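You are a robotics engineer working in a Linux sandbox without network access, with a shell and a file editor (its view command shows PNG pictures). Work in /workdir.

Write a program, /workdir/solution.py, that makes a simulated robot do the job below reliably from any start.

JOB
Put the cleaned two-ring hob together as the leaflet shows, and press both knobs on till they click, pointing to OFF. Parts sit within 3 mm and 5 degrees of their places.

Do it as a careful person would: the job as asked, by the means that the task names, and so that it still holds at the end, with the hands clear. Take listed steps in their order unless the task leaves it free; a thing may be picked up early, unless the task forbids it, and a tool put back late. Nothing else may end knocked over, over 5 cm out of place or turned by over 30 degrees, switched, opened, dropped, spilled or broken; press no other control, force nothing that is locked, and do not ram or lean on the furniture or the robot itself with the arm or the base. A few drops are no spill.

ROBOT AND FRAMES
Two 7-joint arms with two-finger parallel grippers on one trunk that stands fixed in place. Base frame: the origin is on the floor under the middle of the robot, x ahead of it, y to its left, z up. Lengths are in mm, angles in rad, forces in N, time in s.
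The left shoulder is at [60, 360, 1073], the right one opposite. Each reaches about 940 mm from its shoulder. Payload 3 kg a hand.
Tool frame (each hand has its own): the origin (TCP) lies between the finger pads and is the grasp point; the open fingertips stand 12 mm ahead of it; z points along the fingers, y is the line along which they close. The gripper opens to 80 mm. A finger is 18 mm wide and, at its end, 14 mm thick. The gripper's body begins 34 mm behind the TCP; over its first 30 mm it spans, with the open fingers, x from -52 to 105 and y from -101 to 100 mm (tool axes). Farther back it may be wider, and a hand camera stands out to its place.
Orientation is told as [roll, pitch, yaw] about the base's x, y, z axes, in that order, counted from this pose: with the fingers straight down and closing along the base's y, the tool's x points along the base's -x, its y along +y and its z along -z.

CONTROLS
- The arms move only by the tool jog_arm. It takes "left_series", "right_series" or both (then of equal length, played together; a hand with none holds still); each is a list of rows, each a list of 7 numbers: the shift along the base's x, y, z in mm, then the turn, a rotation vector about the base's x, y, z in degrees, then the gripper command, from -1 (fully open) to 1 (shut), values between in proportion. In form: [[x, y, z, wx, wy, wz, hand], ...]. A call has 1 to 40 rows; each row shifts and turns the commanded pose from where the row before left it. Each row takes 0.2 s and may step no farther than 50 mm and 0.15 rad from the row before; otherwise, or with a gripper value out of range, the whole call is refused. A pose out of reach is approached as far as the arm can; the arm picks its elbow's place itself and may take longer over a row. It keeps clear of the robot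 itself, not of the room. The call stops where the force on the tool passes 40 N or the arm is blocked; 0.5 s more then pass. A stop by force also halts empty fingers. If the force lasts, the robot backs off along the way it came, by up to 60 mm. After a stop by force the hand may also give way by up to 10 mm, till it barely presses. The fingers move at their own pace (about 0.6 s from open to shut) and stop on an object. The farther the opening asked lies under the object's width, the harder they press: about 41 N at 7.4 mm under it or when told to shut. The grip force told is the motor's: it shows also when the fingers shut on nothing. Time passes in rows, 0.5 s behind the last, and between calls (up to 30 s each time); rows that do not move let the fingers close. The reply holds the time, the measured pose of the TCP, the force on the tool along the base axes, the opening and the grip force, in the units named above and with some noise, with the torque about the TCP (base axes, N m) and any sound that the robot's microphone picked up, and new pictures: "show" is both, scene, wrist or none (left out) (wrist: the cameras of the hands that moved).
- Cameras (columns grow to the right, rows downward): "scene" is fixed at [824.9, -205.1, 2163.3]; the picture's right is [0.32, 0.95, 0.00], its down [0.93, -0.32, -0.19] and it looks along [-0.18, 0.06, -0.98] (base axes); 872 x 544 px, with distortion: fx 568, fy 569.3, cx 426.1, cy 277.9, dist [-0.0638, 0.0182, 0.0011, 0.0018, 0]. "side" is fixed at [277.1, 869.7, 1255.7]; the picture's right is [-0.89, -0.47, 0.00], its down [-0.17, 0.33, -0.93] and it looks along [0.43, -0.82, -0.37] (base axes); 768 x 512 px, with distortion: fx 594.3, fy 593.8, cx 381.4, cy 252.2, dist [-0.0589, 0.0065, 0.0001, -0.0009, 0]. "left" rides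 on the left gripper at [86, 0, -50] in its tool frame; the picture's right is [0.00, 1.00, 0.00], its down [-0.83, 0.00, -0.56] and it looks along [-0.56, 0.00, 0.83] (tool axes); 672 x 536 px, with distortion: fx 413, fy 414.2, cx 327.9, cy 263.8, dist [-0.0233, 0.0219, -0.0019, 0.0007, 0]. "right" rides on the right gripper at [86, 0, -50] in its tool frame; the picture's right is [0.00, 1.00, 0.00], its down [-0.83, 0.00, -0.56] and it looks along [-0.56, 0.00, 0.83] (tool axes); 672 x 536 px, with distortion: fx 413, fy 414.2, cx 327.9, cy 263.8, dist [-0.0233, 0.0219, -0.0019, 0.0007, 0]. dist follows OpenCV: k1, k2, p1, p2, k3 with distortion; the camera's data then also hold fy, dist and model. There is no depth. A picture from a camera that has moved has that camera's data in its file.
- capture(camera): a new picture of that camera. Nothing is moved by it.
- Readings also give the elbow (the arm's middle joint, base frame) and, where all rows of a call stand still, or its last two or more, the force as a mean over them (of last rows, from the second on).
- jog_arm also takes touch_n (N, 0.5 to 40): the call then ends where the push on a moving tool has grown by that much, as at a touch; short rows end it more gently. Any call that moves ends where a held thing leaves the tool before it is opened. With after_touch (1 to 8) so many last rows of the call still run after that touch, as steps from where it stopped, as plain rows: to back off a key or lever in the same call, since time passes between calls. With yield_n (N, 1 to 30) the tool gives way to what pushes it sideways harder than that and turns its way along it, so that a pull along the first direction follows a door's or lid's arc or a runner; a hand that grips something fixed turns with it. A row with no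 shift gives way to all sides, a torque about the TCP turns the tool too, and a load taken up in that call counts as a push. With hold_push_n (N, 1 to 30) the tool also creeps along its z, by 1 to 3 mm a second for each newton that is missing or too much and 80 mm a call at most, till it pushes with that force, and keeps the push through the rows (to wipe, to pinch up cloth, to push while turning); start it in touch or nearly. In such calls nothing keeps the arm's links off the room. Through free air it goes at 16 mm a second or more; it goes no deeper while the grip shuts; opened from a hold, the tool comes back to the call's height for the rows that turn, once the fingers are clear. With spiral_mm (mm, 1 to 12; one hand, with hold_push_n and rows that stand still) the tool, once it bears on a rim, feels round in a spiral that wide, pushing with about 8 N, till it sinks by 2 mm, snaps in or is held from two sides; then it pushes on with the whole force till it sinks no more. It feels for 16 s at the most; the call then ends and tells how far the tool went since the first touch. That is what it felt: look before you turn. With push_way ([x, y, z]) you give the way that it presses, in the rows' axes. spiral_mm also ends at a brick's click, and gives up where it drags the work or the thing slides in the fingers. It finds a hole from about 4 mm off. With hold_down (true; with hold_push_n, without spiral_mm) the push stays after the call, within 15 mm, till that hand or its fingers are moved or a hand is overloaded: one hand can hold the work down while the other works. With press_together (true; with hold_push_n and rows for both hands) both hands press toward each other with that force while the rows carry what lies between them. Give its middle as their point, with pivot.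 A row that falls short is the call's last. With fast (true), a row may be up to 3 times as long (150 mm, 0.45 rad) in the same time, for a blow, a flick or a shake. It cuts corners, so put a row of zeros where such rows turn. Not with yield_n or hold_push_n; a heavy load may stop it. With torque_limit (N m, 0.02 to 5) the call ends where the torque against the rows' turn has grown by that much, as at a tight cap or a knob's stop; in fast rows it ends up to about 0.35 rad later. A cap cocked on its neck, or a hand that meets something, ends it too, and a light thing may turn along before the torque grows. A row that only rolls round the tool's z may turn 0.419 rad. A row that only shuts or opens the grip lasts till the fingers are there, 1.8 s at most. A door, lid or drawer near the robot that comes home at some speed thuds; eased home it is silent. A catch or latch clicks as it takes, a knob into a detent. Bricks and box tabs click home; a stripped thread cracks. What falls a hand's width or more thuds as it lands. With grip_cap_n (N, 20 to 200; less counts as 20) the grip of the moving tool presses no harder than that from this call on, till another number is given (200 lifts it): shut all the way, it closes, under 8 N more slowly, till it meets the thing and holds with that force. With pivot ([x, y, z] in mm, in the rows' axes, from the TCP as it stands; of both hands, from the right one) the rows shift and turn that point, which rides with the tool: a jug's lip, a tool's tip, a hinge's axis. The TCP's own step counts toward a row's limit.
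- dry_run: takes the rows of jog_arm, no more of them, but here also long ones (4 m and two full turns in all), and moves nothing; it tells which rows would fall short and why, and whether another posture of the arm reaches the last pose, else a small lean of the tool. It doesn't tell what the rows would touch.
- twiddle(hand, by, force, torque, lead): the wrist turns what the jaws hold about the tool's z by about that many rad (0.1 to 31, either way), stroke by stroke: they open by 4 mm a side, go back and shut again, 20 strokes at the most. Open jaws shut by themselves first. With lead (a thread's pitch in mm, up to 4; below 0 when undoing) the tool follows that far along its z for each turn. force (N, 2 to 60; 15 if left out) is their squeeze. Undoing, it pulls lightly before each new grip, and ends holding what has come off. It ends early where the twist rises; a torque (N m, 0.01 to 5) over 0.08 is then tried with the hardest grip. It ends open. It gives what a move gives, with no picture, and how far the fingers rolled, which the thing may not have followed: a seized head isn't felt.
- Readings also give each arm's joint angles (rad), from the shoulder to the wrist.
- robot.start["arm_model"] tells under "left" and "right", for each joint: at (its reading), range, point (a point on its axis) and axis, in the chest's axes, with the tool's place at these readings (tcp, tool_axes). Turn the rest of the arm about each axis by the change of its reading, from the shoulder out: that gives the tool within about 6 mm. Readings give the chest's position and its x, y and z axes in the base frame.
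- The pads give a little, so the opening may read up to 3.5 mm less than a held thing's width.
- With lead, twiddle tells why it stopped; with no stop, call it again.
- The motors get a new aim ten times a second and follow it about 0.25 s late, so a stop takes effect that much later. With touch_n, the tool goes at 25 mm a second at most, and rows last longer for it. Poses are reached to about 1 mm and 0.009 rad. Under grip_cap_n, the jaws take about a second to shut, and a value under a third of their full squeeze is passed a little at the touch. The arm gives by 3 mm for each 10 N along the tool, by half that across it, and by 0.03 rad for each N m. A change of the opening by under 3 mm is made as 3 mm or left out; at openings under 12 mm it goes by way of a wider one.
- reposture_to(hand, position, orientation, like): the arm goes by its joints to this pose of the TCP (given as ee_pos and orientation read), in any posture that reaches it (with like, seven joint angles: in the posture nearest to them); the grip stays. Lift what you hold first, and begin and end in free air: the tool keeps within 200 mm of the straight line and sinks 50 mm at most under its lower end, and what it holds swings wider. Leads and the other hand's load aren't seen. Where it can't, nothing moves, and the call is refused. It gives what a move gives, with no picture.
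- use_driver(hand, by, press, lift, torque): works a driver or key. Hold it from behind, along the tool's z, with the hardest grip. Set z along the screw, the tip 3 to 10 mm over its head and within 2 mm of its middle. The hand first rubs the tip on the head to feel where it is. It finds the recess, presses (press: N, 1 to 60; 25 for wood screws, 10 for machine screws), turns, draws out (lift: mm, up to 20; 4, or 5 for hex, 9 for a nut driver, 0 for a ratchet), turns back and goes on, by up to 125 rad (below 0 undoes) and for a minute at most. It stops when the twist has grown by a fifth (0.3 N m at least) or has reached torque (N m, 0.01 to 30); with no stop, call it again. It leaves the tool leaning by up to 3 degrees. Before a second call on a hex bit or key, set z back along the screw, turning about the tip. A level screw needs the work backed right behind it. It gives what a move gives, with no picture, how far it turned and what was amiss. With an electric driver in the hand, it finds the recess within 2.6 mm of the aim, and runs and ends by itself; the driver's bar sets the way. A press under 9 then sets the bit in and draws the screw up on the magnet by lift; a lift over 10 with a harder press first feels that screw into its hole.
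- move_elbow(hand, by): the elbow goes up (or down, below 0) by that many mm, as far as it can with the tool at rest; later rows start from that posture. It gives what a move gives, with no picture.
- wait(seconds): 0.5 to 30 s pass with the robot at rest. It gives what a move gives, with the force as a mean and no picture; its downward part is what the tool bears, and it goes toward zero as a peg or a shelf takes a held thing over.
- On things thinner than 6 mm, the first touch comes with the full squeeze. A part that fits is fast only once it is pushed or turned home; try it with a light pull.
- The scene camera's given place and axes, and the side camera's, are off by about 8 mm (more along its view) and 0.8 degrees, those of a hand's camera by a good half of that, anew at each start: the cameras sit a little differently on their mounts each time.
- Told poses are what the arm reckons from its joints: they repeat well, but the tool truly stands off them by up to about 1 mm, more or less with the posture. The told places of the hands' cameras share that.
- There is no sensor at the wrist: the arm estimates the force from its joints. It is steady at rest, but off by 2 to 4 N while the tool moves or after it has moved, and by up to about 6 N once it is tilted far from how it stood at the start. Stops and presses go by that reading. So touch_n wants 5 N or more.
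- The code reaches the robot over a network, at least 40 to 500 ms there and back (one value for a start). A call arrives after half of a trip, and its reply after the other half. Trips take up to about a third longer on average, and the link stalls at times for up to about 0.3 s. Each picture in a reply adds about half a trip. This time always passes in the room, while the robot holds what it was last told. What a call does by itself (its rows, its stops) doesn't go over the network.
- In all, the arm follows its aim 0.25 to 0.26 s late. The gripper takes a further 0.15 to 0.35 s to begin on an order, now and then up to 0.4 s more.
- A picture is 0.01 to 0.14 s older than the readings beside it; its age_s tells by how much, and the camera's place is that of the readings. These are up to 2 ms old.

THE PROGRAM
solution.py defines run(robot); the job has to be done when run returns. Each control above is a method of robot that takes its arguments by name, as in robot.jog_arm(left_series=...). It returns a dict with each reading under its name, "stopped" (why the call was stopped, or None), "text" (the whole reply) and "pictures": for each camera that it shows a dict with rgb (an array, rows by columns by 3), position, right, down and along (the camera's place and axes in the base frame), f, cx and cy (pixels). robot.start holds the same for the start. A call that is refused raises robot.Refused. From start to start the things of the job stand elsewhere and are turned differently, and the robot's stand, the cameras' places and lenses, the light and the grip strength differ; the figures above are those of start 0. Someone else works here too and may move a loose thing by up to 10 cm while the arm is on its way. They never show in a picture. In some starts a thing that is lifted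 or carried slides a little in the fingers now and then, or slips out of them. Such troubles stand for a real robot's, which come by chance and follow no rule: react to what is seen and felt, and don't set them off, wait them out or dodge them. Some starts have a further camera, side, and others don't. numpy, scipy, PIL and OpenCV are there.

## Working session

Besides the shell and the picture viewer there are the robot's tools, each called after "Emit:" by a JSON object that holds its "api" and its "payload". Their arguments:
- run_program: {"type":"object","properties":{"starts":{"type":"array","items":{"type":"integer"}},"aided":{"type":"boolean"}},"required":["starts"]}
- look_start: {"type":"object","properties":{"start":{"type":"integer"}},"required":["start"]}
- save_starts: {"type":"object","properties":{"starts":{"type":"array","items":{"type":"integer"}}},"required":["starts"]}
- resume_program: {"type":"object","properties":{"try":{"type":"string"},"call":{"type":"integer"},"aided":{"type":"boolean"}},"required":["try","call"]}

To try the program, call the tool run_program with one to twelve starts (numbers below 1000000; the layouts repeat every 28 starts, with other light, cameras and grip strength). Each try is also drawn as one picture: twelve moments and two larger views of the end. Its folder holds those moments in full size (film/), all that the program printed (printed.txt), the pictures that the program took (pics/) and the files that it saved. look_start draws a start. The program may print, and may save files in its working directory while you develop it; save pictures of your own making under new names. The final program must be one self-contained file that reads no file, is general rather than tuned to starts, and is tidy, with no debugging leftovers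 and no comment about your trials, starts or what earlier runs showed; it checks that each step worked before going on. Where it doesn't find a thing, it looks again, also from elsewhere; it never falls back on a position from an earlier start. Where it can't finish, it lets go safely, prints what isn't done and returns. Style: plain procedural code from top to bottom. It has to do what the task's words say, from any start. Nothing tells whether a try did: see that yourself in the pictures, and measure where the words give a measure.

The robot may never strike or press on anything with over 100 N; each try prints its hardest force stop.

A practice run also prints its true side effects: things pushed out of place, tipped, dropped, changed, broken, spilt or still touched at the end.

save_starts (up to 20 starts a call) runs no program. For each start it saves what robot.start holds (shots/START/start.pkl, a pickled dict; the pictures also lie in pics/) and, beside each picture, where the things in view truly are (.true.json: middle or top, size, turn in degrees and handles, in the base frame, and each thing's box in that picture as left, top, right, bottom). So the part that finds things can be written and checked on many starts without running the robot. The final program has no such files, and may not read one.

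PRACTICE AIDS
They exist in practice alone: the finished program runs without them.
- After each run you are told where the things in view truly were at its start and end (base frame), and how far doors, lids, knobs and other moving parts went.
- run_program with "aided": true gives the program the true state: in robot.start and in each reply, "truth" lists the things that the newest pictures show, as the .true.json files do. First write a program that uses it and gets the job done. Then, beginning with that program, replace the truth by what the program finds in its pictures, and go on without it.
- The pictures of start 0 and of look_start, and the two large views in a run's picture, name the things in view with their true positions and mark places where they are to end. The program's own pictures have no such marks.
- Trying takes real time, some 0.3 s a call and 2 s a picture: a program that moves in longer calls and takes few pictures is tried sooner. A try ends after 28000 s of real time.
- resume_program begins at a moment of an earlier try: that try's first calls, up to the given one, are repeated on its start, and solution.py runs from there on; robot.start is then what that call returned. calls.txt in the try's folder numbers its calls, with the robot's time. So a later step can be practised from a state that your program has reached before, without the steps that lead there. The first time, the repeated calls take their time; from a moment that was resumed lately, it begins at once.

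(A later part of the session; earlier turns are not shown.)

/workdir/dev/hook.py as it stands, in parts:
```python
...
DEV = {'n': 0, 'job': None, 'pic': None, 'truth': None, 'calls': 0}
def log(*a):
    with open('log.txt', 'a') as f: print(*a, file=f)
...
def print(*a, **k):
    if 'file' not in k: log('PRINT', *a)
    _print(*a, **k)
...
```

Emit:
{"api": "run_program", "payload": {"starts": [12,15,16,18,20,23], "aided": true}}

```text
start 12: the program crashed; ended at 1014 s after 295 calls; force stops 0; side effects: none; picture: runs/018_start12/film.png
truly, at the start (base frame, mm): large drip pan middle [851.0, 305.0, 832.0], turned -90.0 degrees; large burner head middle [654.0, -660.0, 836.0], turned -110.0 degrees; large flame ring middle [695.0, 508.0, 832.0], turned -156.0 degrees; large burner cap middle [846.0, 500.0, 830.0], turned 89.0 degrees; large pan support middle [654.0, 300.0, 861.0], turned -90.0 degrees; small drip pan middle [831.0, -455.0, 832.0], turned -90.0 degrees; small burner head middle [597.0, 447.0, 836.0], turned -50.0 degrees; small flame ring middle [729.0, -573.0, 832.0], turned -60.0 degrees; small burner cap middle [660.0, -778.0, 827.0], turned 58.0 degrees; small pan support middle [644.0, -450.0, 856.0], turned -90.0 degrees; wok ring middle [869.0, -620.0, 835.0], turned -83.0 degrees; two-ring hob knob middle [917.0, 428.0, 837.0], turned -74.0 degrees; two-ring hob knob middle [737.0, -771.0, 834.0], turned -96.0 degrees; leaflet middle [898.0, -80.0, 1090.0], turned -90.0 degrees; two-ring hob middle [701.0, -90.0, 875.0], turned -90.0 degrees; drying mat middle [750.0, 370.0, 821.0], turned -90.0 degrees
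truly, at the end (base frame, mm): large drip pan middle [729.0, 50.0, 907.0], turned -150.0 degrees; large burner head middle [725.0, 50.0, 917.0], turned -91.0 degrees; large flame ring middle [729.0, 51.0, 931.0], turned 170.0 degrees; large burner cap middle [729.0, 50.0, 942.0], turned 90.0 degrees; large pan support middle [699.0, 257.0, 898.0], turned -139.0 degrees; small drip pan middle [730.0, -215.0, 907.0], turned -45.0 degrees; small burner head middle [725.0, -215.0, 917.0], turned -91.0 degrees; small flame ring middle [730.0, -214.0, 931.0], turned -45.0 degrees; small burner cap middle [729.0, -215.0, 942.0], turned 58.0 degrees; small pan support middle [644.0, -450.0, 856.0], turned -90.0 degrees; wok ring middle [869.0, -620.0, 835.0], turned -83.0 degrees; two-ring hob knob middle [918.0, 428.0, 837.0], turned -74.0 degrees; two-ring hob knob middle [737.0, -771.0, 834.0], turned -96.0 degrees; drying mat middle [751.0, 369.0, 821.0], turned -90.0 degrees; drying mat middle [750.0, -535.0, 821.0], turned -90.0 degrees
truly, parts that move: top left dish cupboard drawer slides from 0 (shut) to 308 (open) mm: 0 at the start, 0 to 0 on the way, 0 at the end; top right dish cupboard drawer slides from 0 (shut) to 308 (open) mm: 0 at the start, 0 to 0 on the way, 0 at the end; left dish cupboard door turns from 0 (shut) to 108 (open) degrees: 0 at the start, 0 to 0 on the way, 0 at the end; right dish cupboard door turns from 0 (shut) to 108 (open) degrees: 0 at the start, 0 to 0 on the way, 0 at the end
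large burner head: the large burner head has slipped out of the hand
small burner head: the small burner head has slipped out of the hand
large burner cap: the large burner cap has slipped out of the hand
large pan support: the large pan support has slipped out of the hand
Stopped: the large pan support was not found
Not done: large pan support, small pan support, wok ring, left knob, right knob
Traceback (most recent call last):
  File "solution.py", line 1420, in <lambda>
    globals()[name] = lambda *a, **k: f(orig, *a, **k)
                                      ~^^^^^^^^^^^^^^^
  File "solution.py", line 1509, in _
    hy = [t for t in T if t['name'] == 'two-ring hob'][0]['centre'][1] + 10; bad = []
         ~~~~~~~~~~~~~~~~~~~~~~~~~~~~~~~~~~~~~~~~~~~~~^^^
IndexError: list index out of range

start 15: the program crashed; ended at 552 s after 213 calls; force stops 0; side effects: none; picture: runs/018_start15/film.png
truly, at the start (base frame, mm): large drip pan middle [848.0, 312.0, 832.0], turned -91.0 degrees; large burner head middle [594.0, -608.0, 836.0], turned -51.0 degrees; large flame ring middle [685.0, 502.0, 832.0], turned -136.0 degrees; large burner cap middle [782.0, 522.0, 830.0], turned 117.0 degrees; large pan support middle [634.0, 296.0, 861.0], turned 177.0 degrees; small drip pan middle [829.0, -468.0, 832.0], turned -91.0 degrees; small burner head middle [572.0, 520.0, 836.0], turned -75.0 degrees; small flame ring middle [849.0, -580.0, 832.0], turned 99.0 degrees; small burner cap middle [703.0, -747.0, 827.0], turned 1.0 degrees; small pan support middle [642.0, -460.0, 856.0], turned -91.0 degrees; wok ring middle [855.0, -693.0, 835.0], turned -6.0 degrees; two-ring hob knob middle [831.0, 434.0, 837.0], turned 1.0 degrees;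 two-ring hob knob middle [745.0, -577.0, 837.0], turned 123.0 degrees; leaflet middle [898.0, -80.0, 1090.0], turned -90.0 degrees; two-ring hob middle [701.0, -90.0, 875.0], turned -90.0 degrees; drying mat middle [747.0, -547.0, 821.0], turned -91.0 degrees
truly, at the end (base frame, mm): large drip pan middle [729.0, 50.0, 907.0], turned -137.0 degrees; large burner head middle [724.0, 50.0, 917.0], turned -90.0 degrees; large flame ring middle [686.0, 501.0, 832.0], turned -136.0 degrees; large burner cap middle [783.0, 522.0, 830.0], turned 117.0 degrees; large pan support middle [635.0, 296.0, 861.0], turned 177.0 degrees; small drip pan middle [729.0, -215.0, 907.0], turned 92.0 degrees; small burner head middle [601.0, 92.0, 911.0], turned -80.0 degrees; small flame ring middle [849.0, -580.0, 832.0], turned 99.0 degrees; small burner cap middle [703.0, -747.0, 827.0], turned 1.0 degrees; small pan support middle [642.0, -460.0, 856.0], turned -91.0 degrees; wok ring middle [855.0, -693.0, 835.0], turned -6.0 degrees; two-ring hob knob middle [831.0, 434.0, 837.0], turned 1.0 degrees; two-ring hob knob middle [745.0, -577.0, 837.0], turned 123.0 degrees; drying mat middle [749.0, 379.0, 821.0], turned -91.0 degrees; drying mat middle [747.0, -547.0, 821.0], turned -91.0 degrees
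truly, parts that move: top left dish cupboard drawer slides from 0 (shut) to 308 (open) mm: 0 at the start, 0 to 0 on the way, 0 at the end; top right dish cupboard drawer slides from 0 (shut) to 308 (open) mm: 0 at the start, 0 to 0 on the way, 0 at the end; left dish cupboard door turns from 0 (shut) to 108 (open) degrees: 0 at the start, 0 to 0 on the way, 0 at the end
small drip pan: the small drip pan has slipped out of the hand
large burner head: the large burner head has slipped out of the hand
small burner head: the small burner head has slipped out of the hand
small burner head: the small burner head has slipped out of the hand
small burner head: no way to grip the small burner head
small burner head: no way to grip the small burner head
small burner head: no way to grip the small burner head
small burner head: no way to grip the small burner head
small burner head: no way to grip the small burner head
small burner head: no way to grip the small burner head
small burner head: no way to grip the small burner head
small burner head: no way to grip the small burner head
small burner head: no way to grip the small burner head
small burner head: no way to grip the small burner head
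Stopped: the small burner head could not be put in its place
Not done: small burner head, large flame ring, small flame ring, large burner cap, small burner cap, large pan support, small pan support, wok ring, left knob, right knob
Traceback (most recent call last):
  File "solution.py", line 1420, in <lambda>
    globals()[name] = lambda *a, **k: f(orig, *a, **k)
                                      ~^^^^^^^^^^^^^^^
  File "solution.py", line 1509, in _
    hy = [t for t in T if t['name'] == 'two-ring hob'][0]['centre'][1] + 10; bad = []
         ~~~~~~~~~~~~~~~~~~~~~~~~~~~~~~~~~~~~~~~~~~~~~^^^
IndexError: list index out of range

start 16: the program crashed; ended at 1440 s after 505 calls; force stops 0; side effects: twin knob0 on the floor; picture: runs/018_start16/film.png
truly, at the start (base frame, mm): large drip pan middle [851.0, 305.0, 832.0], turned -90.0 degrees; large burner head middle [674.0, -805.0, 833.0], turned 157.0 degrees; large flame ring middle [670.0, 487.0, 832.0], turned 61.0 degrees; large burner cap middle [782.0, 497.0, 830.0], turned 8.0 degrees; large pan support middle [654.0, 300.0, 861.0], turned -90.0 degrees; small drip pan middle [827.0, -481.0, 832.0], turned 25.0 degrees; small burner head middle [580.0, 489.0, 836.0], turned -38.0 degrees; small flame ring middle [640.0, -596.0, 832.0], turned 59.0 degrees; small burner cap middle [580.0, -736.0, 827.0], turned -5.0 degrees; small pan support middle [644.0, -450.0, 856.0], turned -90.0 degrees; wok ring middle [861.0, -687.0, 835.0], turned 124.0 degrees; two-ring hob knob middle [869.0, 503.0, 837.0], turned 11.0 degrees; two-ring hob knob middle [568.0, -576.0, 837.0], turned 8.0 degrees; two-ring hob middle [701.0, -90.0, 875.0], turned -90.0 degrees; leaflet middle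 [898.0, -80.0, 1090.0], turned -90.0 degrees
truly, at the end (base frame, mm): large drip pan middle [730.0, 50.0, 907.0], turned -123.0 degrees; large burner head middle [724.0, 51.0, 917.0], turned -91.0 degrees; large flame ring middle [730.0, 51.0, 931.0], turned 61.0 degrees; large burner cap middle [731.0, 50.0, 942.0], turned 9.0 degrees; large pan support middle [728.0, 50.0, 936.0], turned -90.0 degrees; small drip pan middle [729.0, -215.0, 907.0], turned 19.0 degrees; small burner head middle [725.0, -215.0, 917.0], turned -90.0 degrees; small flame ring middle [729.0, -215.0, 931.0], turned 0.0 degrees; small burner cap middle [729.0, -214.0, 942.0], turned -5.0 degrees; small pan support middle [730.0, -215.0, 931.0], turned -90.0 degrees; wok ring middle [730.0, 51.0, 976.0], turned -124.0 degrees; two-ring hob knob middle [229.0, 577.0, 13.0], turned -89.0 degrees; two-ring hob knob middle [569.0, -575.0, 837.0], turned 8.0 degrees; drying mat middle [751.0, 370.0, 821.0], turned -90.0 degrees; drying mat middle [751.0, -534.0, 821.0], turned -90.0 degrees
truly, parts that move: top left dish cupboard drawer slides from 0 (shut) to 308 (open) mm: 0 at the start, 0 to 0 on the way, 0 at the end; top right dish cupboard drawer slides from 0 (shut) to 308 (open) mm: 0 at the start, 0 to 0 on the way, 0 at the end; right dish cupboard door turns from 0 (shut) to 108 (open) degrees: 0 at the start, 0 to 0 on the way, 0 at the end; left dish cupboard door turns from 0 (shut) to 108 (open) degrees: 0 at the start, 0 to 0 on the way, 0 at the end
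large drip pan: the large drip pan has slipped out of the hand
large drip pan: the large drip pan has slipped out of the hand
small drip pan: the small drip pan has slipped out of the hand
small burner head: the small burner head has slipped out of the hand
small burner head: the small burner head has slipped out of the hand
small flame ring: the small flame ring has slipped out of the hand
small flame ring: the small flame ring has slipped out of the hand
large pan support: the large pan support has slipped out of the hand
small pan support: the small pan support has slipped out of the hand
wok ring: the wok ring has slipped out of the hand
left knob: the left knob has slipped out of the hand
left knob: no way to grip the left knob
left knob: no way to grip the left knob
left knob: no way to grip the left knob
left knob: no way to grip the left knob
left knob: no way to grip the left knob
left knob: the right hand cannot look there
left knob: no way to grip the left knob
left knob: the right hand cannot look there
left knob: no way to grip the left knob
left knob: no way to grip the left knob
left knob: no way to grip the left knob
left knob: no way to grip the left knob
left knob: no way to grip the left knob
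Stopped: the left knob could not be put in its place
Not done: left knob, right knob
Traceback (most recent call last):
  File "solution.py", line 1420, in <lambda>
    globals()[name] = lambda *a, **k: f(orig, *a, **k)
                                      ~^^^^^^^^^^^^^^^
  File "solution.py", line 1509, in _
    hy = [t for t in T if t['name'] == 'two-ring hob'][0]['centre'][1] + 10; bad = []
         ~~~~~~~~~~~~~~~~~~~~~~~~~~~~~~~~~~~~~~~~~~~~~^^^
IndexError: list index out of range

start 18: the program crashed; ended at 533 s after 190 calls; force stops 0; side effects: none; picture: runs/018_start18/film.png
truly, at the start (base frame, mm): large drip pan middle [851.0, 305.0, 832.0], turned -90.0 degrees; large burner head middle [589.0, -790.0, 833.0], turned 100.0 degrees; large flame ring middle [694.0, 499.0, 832.0], turned -54.0 degrees; large burner cap middle [838.0, 519.0, 830.0], turned 87.0 degrees; large pan support middle [654.0, 300.0, 861.0], turned -90.0 degrees; small drip pan middle [831.0, -455.0, 832.0], turned -90.0 degrees; small burner head middle [569.0, 477.0, 836.0], turned -172.0 degrees; small flame ring middle [703.0, -685.0, 832.0], turned 144.0 degrees; small burner cap middle [694.0, -772.0, 827.0], turned 5.0 degrees; small pan support middle [644.0, -450.0, 856.0], turned -90.0 degrees; wok ring middle [831.0, -615.0, 835.0], turned 88.0 degrees; two-ring hob knob middle [823.0, 446.0, 837.0], turned -123.0 degrees; two-ring hob knob middle [670.0, -613.0, 837.0], turned 78.0 degrees; two-ring hob middle [701.0, -90.0, 875.0], turned -90.0 degrees; leaflet middle [898.0, -80.0, 1090.0], turned -90.0 degrees
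truly, at the end (base frame, mm): large drip pan middle [730.0, 50.0, 907.0], turned -149.0 degrees; large burner head middle [606.0, -467.0, 844.0], turned 121.0 degrees; large flame ring middle [694.0, 499.0, 832.0], turned -54.0 degrees; large burner cap middle [838.0, 519.0, 830.0], turned 87.0 degrees; large pan support middle [654.0, 300.0, 861.0], turned -90.0 degrees; small drip pan middle [730.0, -215.0, 907.0], turned -45.0 degrees; small burner head middle [569.0, 477.0, 836.0], turned -172.0 degrees; small flame ring middle [704.0, -684.0, 832.0], turned 144.0 degrees; small burner cap middle [694.0, -772.0, 827.0], turned 5.0 degrees; small pan support middle [645.0, -450.0, 856.0], turned -89.0 degrees; wok ring middle [832.0, -614.0, 835.0], turned 88.0 degrees; two-ring hob knob middle [823.0, 446.0, 837.0], turned -123.0 degrees; two-ring hob knob middle [671.0, -612.0, 837.0], turned 78.0 degrees; drying mat middle [750.0, 370.0, 821.0], turned -90.0 degrees; drying mat middle [751.0, -534.0, 821.0], turned -90.0 degrees
truly, parts that move: top left dish cupboard drawer slides from 0 (shut) to 308 (open) mm: 0 at the start, 0 to 0 on the way, 0 at the end; top right dish cupboard drawer slides from 0 (shut) to 308 (open) mm: 0 at the start, 0 to 0 on the way, 0 at the end; right dish cupboard door turns from 0 (shut) to 108 (open) degrees: 0 at the start, 0 to 0 on the way, 0 at the end
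large drip pan: the large drip pan has slipped out of the hand
small drip pan: the small drip pan has slipped out of the hand
large burner head: the large burner head has slipped out of the hand
large burner head: no way to grip the large burner head
large burner head: no way to grip the large burner head
large burner head: no way to grip the large burner head
large burner head: no way to grip the large burner head
large burner head: no way to grip the large burner head
large burner head: no way to grip the large burner head
large burner head: no way to grip the large burner head
large burner head: no way to grip the large burner head
large burner head: no way to grip the large burner head
large burner head: no way to grip the large burner head
large burner head: no way to grip the large burner head
Stopped: the large burner head could not be put in its place
Not done: large burner head, small burner head, large flame ring, small flame ring, large burner cap, small burner cap, large pan support, small pan support, wok ring, left knob, right knob
Traceback (most recent call last):
  File "solution.py", line 1420, in <lambda>
    globals()[name] = lambda *a, **k: f(orig, *a, **k)
                                      ~^^^^^^^^^^^^^^^
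  File "solution.py", line 1509, in _
    hy = [t for t in T if t['name'] == 'two-ring hob'][0]['centre'][1] + 10; bad = []
         ~~~~~~~~~~~~~~~~~~~~~~~~~~~~~~~~~~~~~~~~~~~~~^^^
IndexError: list index out of range

start 20: the program crashed; ended at 474 s after 185 calls; force stops 0; side effects: none; picture: runs/018_start20/film.png
truly, at the start (base frame, mm): large drip pan middle [851.0, 305.0, 832.0], turned -90.0 degrees; large burner head middle [594.0, -589.0, 836.0], turned 10.0 degrees; large flame ring middle [666.0, 478.0, 832.0], turned 112.0 degrees; large burner cap middle [771.0, 491.0, 830.0], turned 168.0 degrees; large pan support middle [654.0, 300.0, 861.0], turned -90.0 degrees; small drip pan middle [825.0, -465.0, 832.0], turned 2.0 degrees; small burner head middle [579.0, 444.0, 836.0], turned 108.0 degrees; small flame ring middle [762.0, -741.0, 829.0], turned 6.0 degrees; small burner cap middle [681.0, -691.0, 830.0], turned -159.0 degrees; small pan support middle [644.0, -450.0, 856.0], turned -90.0 degrees; wok ring middle [861.0, -615.0, 835.0], turned 0.0 degrees; two-ring hob knob middle [873.0, 526.0, 837.0], turned -135.0 degrees; two-ring hob knob middle [604.0, -689.0, 837.0], turned 36.0 degrees; two-ring hob middle [701.0, -90.0, 875.0], turned -90.0 degrees; leaflet middle [898.0, -80.0, 1090.0], turned -90.0 degrees; drying mat middle [750.0, 370.0, 821.0], turned -90.0 degrees
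truly, at the end (base frame, mm): large drip pan middle [729.0, 50.0, 907.0], turned -107.0 degrees; large burner head middle [724.0, 51.0, 917.0], turned -91.0 degrees; large flame ring middle [666.0, 478.0, 832.0], turned 112.0 degrees; large burner cap middle [771.0, 491.0, 830.0], turned 168.0 degrees; large pan support middle [654.0, 300.0, 861.0], turned -90.0 degrees; small drip pan middle [729.0, -215.0, 907.0], turned 47.0 degrees; small burner head middle [590.0, 41.0, 911.0], turned -89.0 degrees; small flame ring middle [762.0, -741.0, 829.0], turned 6.0 degrees; small burner cap middle [681.0, -691.0, 830.0], turned -159.0 degrees; small pan support middle [644.0, -450.0, 856.0], turned -90.0 degrees; wok ring middle [861.0, -615.0, 835.0], turned 0.0 degrees; two-ring hob knob middle [873.0, 526.0, 837.0], turned -135.0 degrees; two-ring hob knob middle [604.0, -689.0, 837.0], turned 36.0 degrees; drying mat middle [750.0, 370.0, 821.0], turned -90.0 degrees; drying mat middle [750.0, -535.0, 821.0], turned -90.0 degrees
truly, parts that move: top left dish cupboard drawer slides from 0 (shut) to 308 (open) mm: 0 at the start, 0 to 0 on the way, 0 at the end; top right dish cupboard drawer slides from 0 (shut) to 308 (open) mm: 0 at the start, 0 to 0 on the way, 0 at the end; left dish cupboard door turns from 0 (shut) to 108 (open) degrees: 0 at the start, 0 to 0 on the way, 0 at the end
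large drip pan: the large drip pan has slipped out of the hand
small drip pan: the small drip pan has slipped out of the hand
small burner head: the small burner head has slipped out of the hand
small burner head: no way to grip the small burner head
small burner head: no way to grip the small burner head
small burner head: no way to grip the small burner head
small burner head: no way to grip the small burner head
small burner head: no way to grip the small burner head
small burner head: no way to grip the small burner head
small burner head: no way to grip the small burner head
small burner head: no way to grip the small burner head
small burner head: no way to grip the small burner head
small burner head: no way to grip the small burner head
Stopped: the small burner head could not be put in its place
Not done: small burner head, large flame ring, small flame ring, large burner cap, small burner cap, large pan support, small pan support, wok ring, left knob, right knob
Traceback (most recent call last):
  File "solution.py", line 1420, in <lambda>
    globals()[name] = lambda *a, **k: f(orig, *a, **k)
                                      ~^^^^^^^^^^^^^^^
  File "solution.py", line 1509, in _
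    hy = [t for t in T if t['name'] == 'two-ring hob'][0]['centre'][1] + 10; bad = []
         ~~~~~~~~~~~~~~~~~~~~~~~~~~~~~~~~~~~~~~~~~~~~~^^^
IndexError: list index out of range

start 23: the program crashed; ended at 598 s after 220 calls; force stops 0; side effects: none; picture: runs/018_start23/film.png
truly, at the start (base frame, mm): large drip pan middle [854.0, 312.0, 832.0], turned -11.0 degrees; large burner head middle [604.0, -758.0, 833.0], turned -153.0 degrees; large flame ring middle [691.0, 455.0, 832.0], turned -90.0 degrees; large burner cap middle [786.0, 455.0, 830.0], turned -90.0 degrees; large pan support middle [654.0, 300.0, 861.0], turned -90.0 degrees; small drip pan middle [831.0, -455.0, 832.0], turned -90.0 degrees; small burner head middle [617.0, 477.0, 836.0], turned -10.0 degrees; small flame ring middle [559.0, -621.0, 832.0], turned -9.0 degrees; small burner cap middle [691.0, -590.0, 830.0], turned -109.0 degrees; small pan support middle [644.0, -450.0, 856.0], turned -90.0 degrees; wok ring middle [869.0, -646.0, 835.0], turned 21.0 degrees; two-ring hob knob middle [742.0, 520.0, 837.0], turned 161.0 degrees; two-ring hob knob middle [699.0, -766.0, 834.0], turned -22.0 degrees; two-ring hob middle [701.0, -90.0, 875.0], turned -90.0 degrees; drying mat middle [750.0, 370.0, 821.0], turned -90.0 degrees; leaflet middle [898.0, -80.0, 1090.0], turned -90.0 degrees
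truly, at the end (base frame, mm): large drip pan middle [730.0, 50.0, 907.0], turned -69.0 degrees; large burner head middle [725.0, 50.0, 917.0], turned -90.0 degrees; large flame ring middle [691.0, 455.0, 832.0], turned -90.0 degrees; large burner cap middle [786.0, 455.0, 830.0], turned -90.0 degrees; large pan support middle [654.0, 300.0, 861.0], turned -90.0 degrees; small drip pan middle [730.0, -214.0, 907.0], turned -45.0 degrees; small burner head middle [652.0, 348.0, 836.0], turned -24.0 degrees; small flame ring middle [559.0, -621.0, 832.0], turned -9.0 degrees; small burner cap middle [691.0, -590.0, 830.0], turned -109.0 degrees; small pan support middle [644.0, -450.0, 856.0], turned -90.0 degrees; wok ring middle [869.0, -646.0, 835.0], turned 21.0 degrees; two-ring hob knob middle [742.0, 520.0, 837.0], turned 161.0 degrees; two-ring hob knob middle [699.0, -766.0, 834.0], turned -22.0 degrees; drying mat middle [750.0, 370.0, 821.0], turned -90.0 degrees; drying mat middle [750.0, -535.0, 821.0], turned -90.0 degrees
truly, parts that move: top left dish cupboard drawer slides from 0 (shut) to 308 (open) mm: 0 at the start, 0 to 0 on the way, 0 at the end; top right dish cupboard drawer slides from 0 (shut) to 308 (open) mm: 0 at the start, 0 to 0 on the way, 0 at the end; right dish cupboard door turns from 0 (shut) to 108 (open) degrees: 0 at the start, 0 to 0 on the way, 0 at the end; left dish cupboard door turns from 0 (shut) to 108 (open) degrees: 0 at the start, 0 to 0 on the way, 0 at the end
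small drip pan: the small drip pan has slipped out of the hand
large burner head: the large burner head has slipped out of the hand
large burner head: the large burner head has slipped out of the hand
small burner head: the small burner head has slipped out of the hand
small burner head: no way to grip the small burner head
small burner head: no way to grip the small burner head
small burner head: no way to grip the small burner head
small burner head: no way to grip the small burner head
small burner head: no way to grip the small burner head
small burner head: no way to grip the small burner head
small burner head: no way to grip the small burner head
small burner head: no way to grip the small burner head
small burner head: no way to grip the small burner head
small burner head: no way to grip the small burner head
small burner head: no way to grip the small burner head
Stopped: the small burner head could not be put in its place
Not done: small burner head, large flame ring, small flame ring, large burner cap, small burner cap, large pan support, small pan support, wok ring, left knob, right knob
Traceback (most recent call last):
  File "solution.py", line 1420, in <lambda>
    globals()[name] = lambda *a, **k: f(orig, *a, **k)
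                                      ~^^^^^^^^^^^^^^^
  File "solution.py", line 1509, in _
    hy = [t for t in T if t['name'] == 'two-ring hob'][0]['centre'][1] + 10; bad = []
         ~~~~~~~~~~~~~~~~~~~~~~~~~~~~~~~~~~~~~~~~~~~~~^^^
IndexError: list index out of range
```

```bash
cd /workdir; python - <<'E'
s=open('/workdir/dev/hook.py').read()
s=s.replace("hy = [t for t in T if t['name'] == 'two-ring hob'][0]['centre'][1] + 10;","hy = round((DEV['job'].hobs['right'][1, 3] + 80) / 50) * 50 - 80;")
open('/workdir/dev/hook.py','w').write(s)
E
cat > dev/inj.py <<'E'
import sys,glob,re
for r in sys.argv[1:]:
  for f in sorted(glob.glob(f'/workdir/runs/{r}*/log.txt')):
    L=open(f).read().splitlines(); print('#####',f.split('/')[-2])
    for i,l in enumerate(L):
        if 'has slipped' in l and l.startswith('PRINT'):
            inj=[x for x in L[max(0,i-4):i] if 'INJECT' in x]
            out=[]
            for x in L[i+1:]:
                if x.startswith('==') or 'has slipped' in x: out.append('=='+('SLIP' if 'slipped' in x else '')); break
                m=re.match(r'\s+(look|hold) v(\d+) q([\d.]+).*?\((.*?)\).*ERR \[(.*?)\] dyaw (\S+) ttilt (\d+)',x)
                if m and m[1]=='look':
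                    e=max(abs(float(a)) for a in m[5].split()); out.append('v%s:%s%s'%(m[2],m[3],'' if e<4 else '(!%d)'%e)+('t%s'%m[7] if int(m[7])>3 else ''))
                elif re.match(r'\s+look',x): out.append('v%s:%s(?)'%re.match(r'\s+look v(\d+) q([\d.]+)',x).groups())
                elif x.startswith('  found'): out.append('FOUND'+x[7:].split(' pics')[0])
                elif x.startswith('PRINT'): out.append('['+x.split(': ')[-1][:22]+']')
                elif 'HAND OVER' in x: out.append('HANDOVER')
                elif 'seat True' in x: out.append('SEATED')
            print(l[6:l.index(':')],inj[0][inj[0].index('['):] if inj else 'REAL',' '.join(out)[:330])
    print([l for l in L if l.startswith('VERDICT')])
E
python dev/inj.py 018
```

```text
##### 018_start12
large burner head [ 659.3 -631.1  869.3] v26:0.79 FOUND (658.8,-662.1,822.6 y-20.7 t0.5) v27:0.76 v30:0.80 SEATED ==
small burner head [ 729.  -216.1  953.1] v37:0.77 FOUND (728.8,-214.7,903.8 y-44.4 t0.3) v38:0.78 v39:0.75 v40:0.77 v43:0.76 SEATED ==
large burner cap [810.7 364.9 866.7] v58:0.78 FOUND (831.1,437.9,822.5 y-0.0 t0.2) v59:0.81 v62:0.92 SEATED ==
large pan support [ 662.7  163.3 1024.6] v70:0.26(!227)t28 v74:0.51(!16)t28 v77:0.52(!17)t28 FOUND False [the large pan support ] [large pan support, sma]
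[]
##### 018_start15
small drip pan [ 731.  -284.4  966.1] v22:0.62(!10)t16 FOUND (740.3,-263.7,904.4 y0.2 t12.6) v23:0.69t16 v24:0.75t16 v27:0.88 SEATED ==
large burner head [693.8 -30.2 957.2] v31:0.78 FOUND (674.0,-76.9,897.8 y3.8 t0.3) v32:0.73 v35:0.76 SEATED ==
small burner head [624.3 469.2 867.5] v40:0.72 FOUND (612.7,502.4,823.0 y15.5 t0.0) v41:0.72 ==SLIP
small burner head [610.  109.3 937.1] v44:0.62(!226)t42 FOUND (813.9,-131.3,940.5 y68.2 t24.2) v45:0.65(!225)t42 [no way to grip the sma] v47:0.59(!311)t42 FOUND (846.5,-217.5,927.6 y24.0 t26.1) [no way to grip the sma] v49:0.70(!301)t42 FOUND (862.9,-212.0,946.3 y-25.1 t149.3) [no way to grip the sma] v51:0.69(!307)t42 FOUND (862.7,-217.1,946.4 y-21.1 t149.4) [no w
[]
##### 018_start16
large drip pan [793.4 362.3 943.2] v22:0.87 FOUND (848.2,306.1,823.1 y-0.0 t0.1) v23:0.76 ==SLIP
large drip pan REAL v26:0.87 FOUND (844.5,305.6,822.6 y0.0 t0.1) v27:0.76 v30:0.86 SEATED ==
small drip pan [ 738.1 -452.1  944.7] v34:0.90 FOUND (802.3,-437.5,823.7 y0.0 t0.2) v35:0.82 v38:0.90 SEATED ==
small burner head [583.3 493.4 872. ] v45:0.81t51 FOUND (569.6,508.0,828.8 y40.2 t52.7) v46:0.78t51 v49:0.77 ==SLIP
small burner head [607.9 100.9 937.6] v52:0.73 FOUND (618.5,123.9,898.1 y-0.8 t0.5) v53:0.78 v57:0.77 SEATED ==
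small flame ring REAL v64:0.83 FOUND (641.5,-595.9,823.0 y-0.0 t0.6) v65:0.79 ==SLIP
small flame ring REAL v67:0.82 FOUND (641.5,-595.7,823.1 y-0.0 t0.3) v68:0.77 v71:0.82 SEATED ==
large pan support [ 679.9  124.1 1025.2] v87:0.78t27 FOUND (729.0,243.7,863.0 y-154.1 t27.3) v88:0.74t27 v91:0.75 SEATED ==
small pan support [ 652.5 -341.9 1025.2] v95:0.81t38 FOUND (680.2,-373.5,869.8 y29.9 t38.0) v96:0.77t38 v99:0.77 SEATED ==
wok ring [ 681.3 -274.   996.3] v103:0.83t180 FOUND (745.5,-447.5,823.7 y-0.0 t0.1) v104:0.70t180 v107:0.86t180 SEATED ==
left knob [593.4 132.3 931.7] v111:0.63(!603) FOUND (818.1,25.8,1006.1 y172.6 t142.6) [no way to grip the lef] v113:0.57(!370) FOUND (800.1,-199.6,927.6 y13.4 t33.0) [no way to grip the lef] v115:0.64(!429) FOUND (847.6,-146.1,1002.6 y53.5 t156.5) [no way to grip the lef] v117:0.73(!428) FOUND (850.0,-146.2,1001.5 y-99.1 t157.3) [no way to grip the lef] v119
[]
##### 018_start18
large drip pan [770.2 334.  948.2] v22:0.88 FOUND (850.0,307.0,823.4 y-0.0 t0.0) v23:0.71 v26:0.87 SEATED ==
small drip pan [ 781.9 -503.6  925.7] v30:0.83 FOUND (830.0,-456.5,823.5 y-0.0 t0.7) v31:0.81 v34:0.89 SEATED ==
large burner head [ 604.1 -347.4  937.8] v41:0.67t166 FOUND (611.7,-463.3,856.9 y-148.8 t167.2) [no way to grip the lar] v43:0.37(!191)t166 v44:0.65t166 FOUND (611.5,-463.4,857.5 y-149.7 t167.1) [no way to grip the lar] v46:0.64(!152)t166 FOUND (676.3,-301.0,929.0 y84.2 t75.5) v47:0.53(!169)t166 v49:0.75(!282)t166 FOUND (829.4,-189.8,940.3 y-87.8 t30.8) [no way to grip
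[]
##### 018_start20
large drip pan [749.  306.2 946.9] v18:0.85 FOUND (847.7,307.2,823.4 y0.0 t0.2) v19:0.77 v22:0.81 SEATED ==
small drip pan [ 729.6 -283.   959. ] v26:0.89 FOUND (729.2,-213.6,898.1 y-0.0 t0.3) v27:0.91 SEATED ==
small burner head [619.1  11.  941.6] v38:0.72(!264) FOUND (846.6,-182.9,924.8 y-130.9 t22.2) [no way to grip the sma] v40:0.74(!268) FOUND (850.4,27.9,923.4 y132.0 t20.4) [no way to grip the sma] v42:0.69(!252) FOUND (834.1,-168.8,937.6 y-83.6 t41.4) [no way to grip the sma] v44:0.68(!271) FOUND (864.3,-206.6,945.4 y-21.3 t149.6) [no way to grip the sma] v46:0.60(!
[]
##### 018_start23
small drip pan [ 782.2 -503.8  866.6] v25:0.87 FOUND (828.5,-457.9,823.4 y-0.0 t0.3) v26:0.77 v29:0.89 SEATED ==
large burner head [ 622.3 -665.4  867.2] v33:0.76 FOUND (617.0,-735.4,820.1 y-75.6 t0.9) v34:0.71 ==SLIP
large burner head REAL v37:0.73 FOUND (684.8,-648.6,823.3 y-63.2 t0.8) v38:0.69 v41:0.76 SEATED ==
small burner head [655.2 312.4 922.1] v45:0.59t42 FOUND (650.6,359.1,828.3 y47.6 t41.9) [no way to grip the sma] v47:0.63t42 FOUND (650.2,359.0,828.9 y102.2 t41.9) [no way to grip the sma] v49:0.64(!271)t42 FOUND (927.1,403.7,861.9 y-41.2 t149.5) [no way to grip the sma] v51:0.61(!4)t42 FOUND (651.0,359.0,827.7 y111.5 t41.5) [no way to grip the sma] v53:0.62(!7)t42 
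[]
```

```bash
cd /workdir && rm -f /tmp/a.png && python - <<'E'
import cv2,numpy as np
ims=[cv2.imread(f'/workdir/runs/018_start{s}/o{n:03d}.jpg') for s,n in ((12,74),(12,77),(15,44),(18,41),(23,45),(16,87))]
ims=[cv2.resize(i,None,fx=.75,fy=.75,interpolation=cv2.INTER_AREA) for i in ims]
cv2.imwrite('/tmp/a.png',np.vstack([np.hstack(ims[:3]),np.hstack(ims[3:])]))
E
grep -A12 "INJECT large pan support" runs/018_start12/log.txt | cut -c1-200
```

```text
   INJECT large pan support at [ 662.7  163.3 1024.6]
      #260 wait {'seconds': 1} None
PRINT large pan support: the large pan support has slipped out of the hand
  find_again large pan support (709.1,159.6,962.0 y-50.0 t0.1)
   look v70 q0.26 (787.1,33.4,958.1 y156.7 t36.7) moved [ 18.4 -11.1   7.1]  ERR [ 110.6 -227.    90.6] dyaw 26 ttilt 28
   look v74 q0.51 (701.8,240.1,847.4 y-133.2 t24.7) moved [-7.6  1.4 -0.3]  ERR [  0.4  -1.1 -16. ] dyaw 6 ttilt 28
   look v77 q0.52 (699.7,232.6,848.1 y-140.0 t32.1) moved [-13.    9.2   2.1]  ERR [  3.   -4.3 -17.7] dyaw -1 ttilt 28
  found False pics 69 83 cpu 464
PRINT Stopped: the large pan support was not found
PRINT Not done: large pan support, small pan support, wok ring, left knob, right knob
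```

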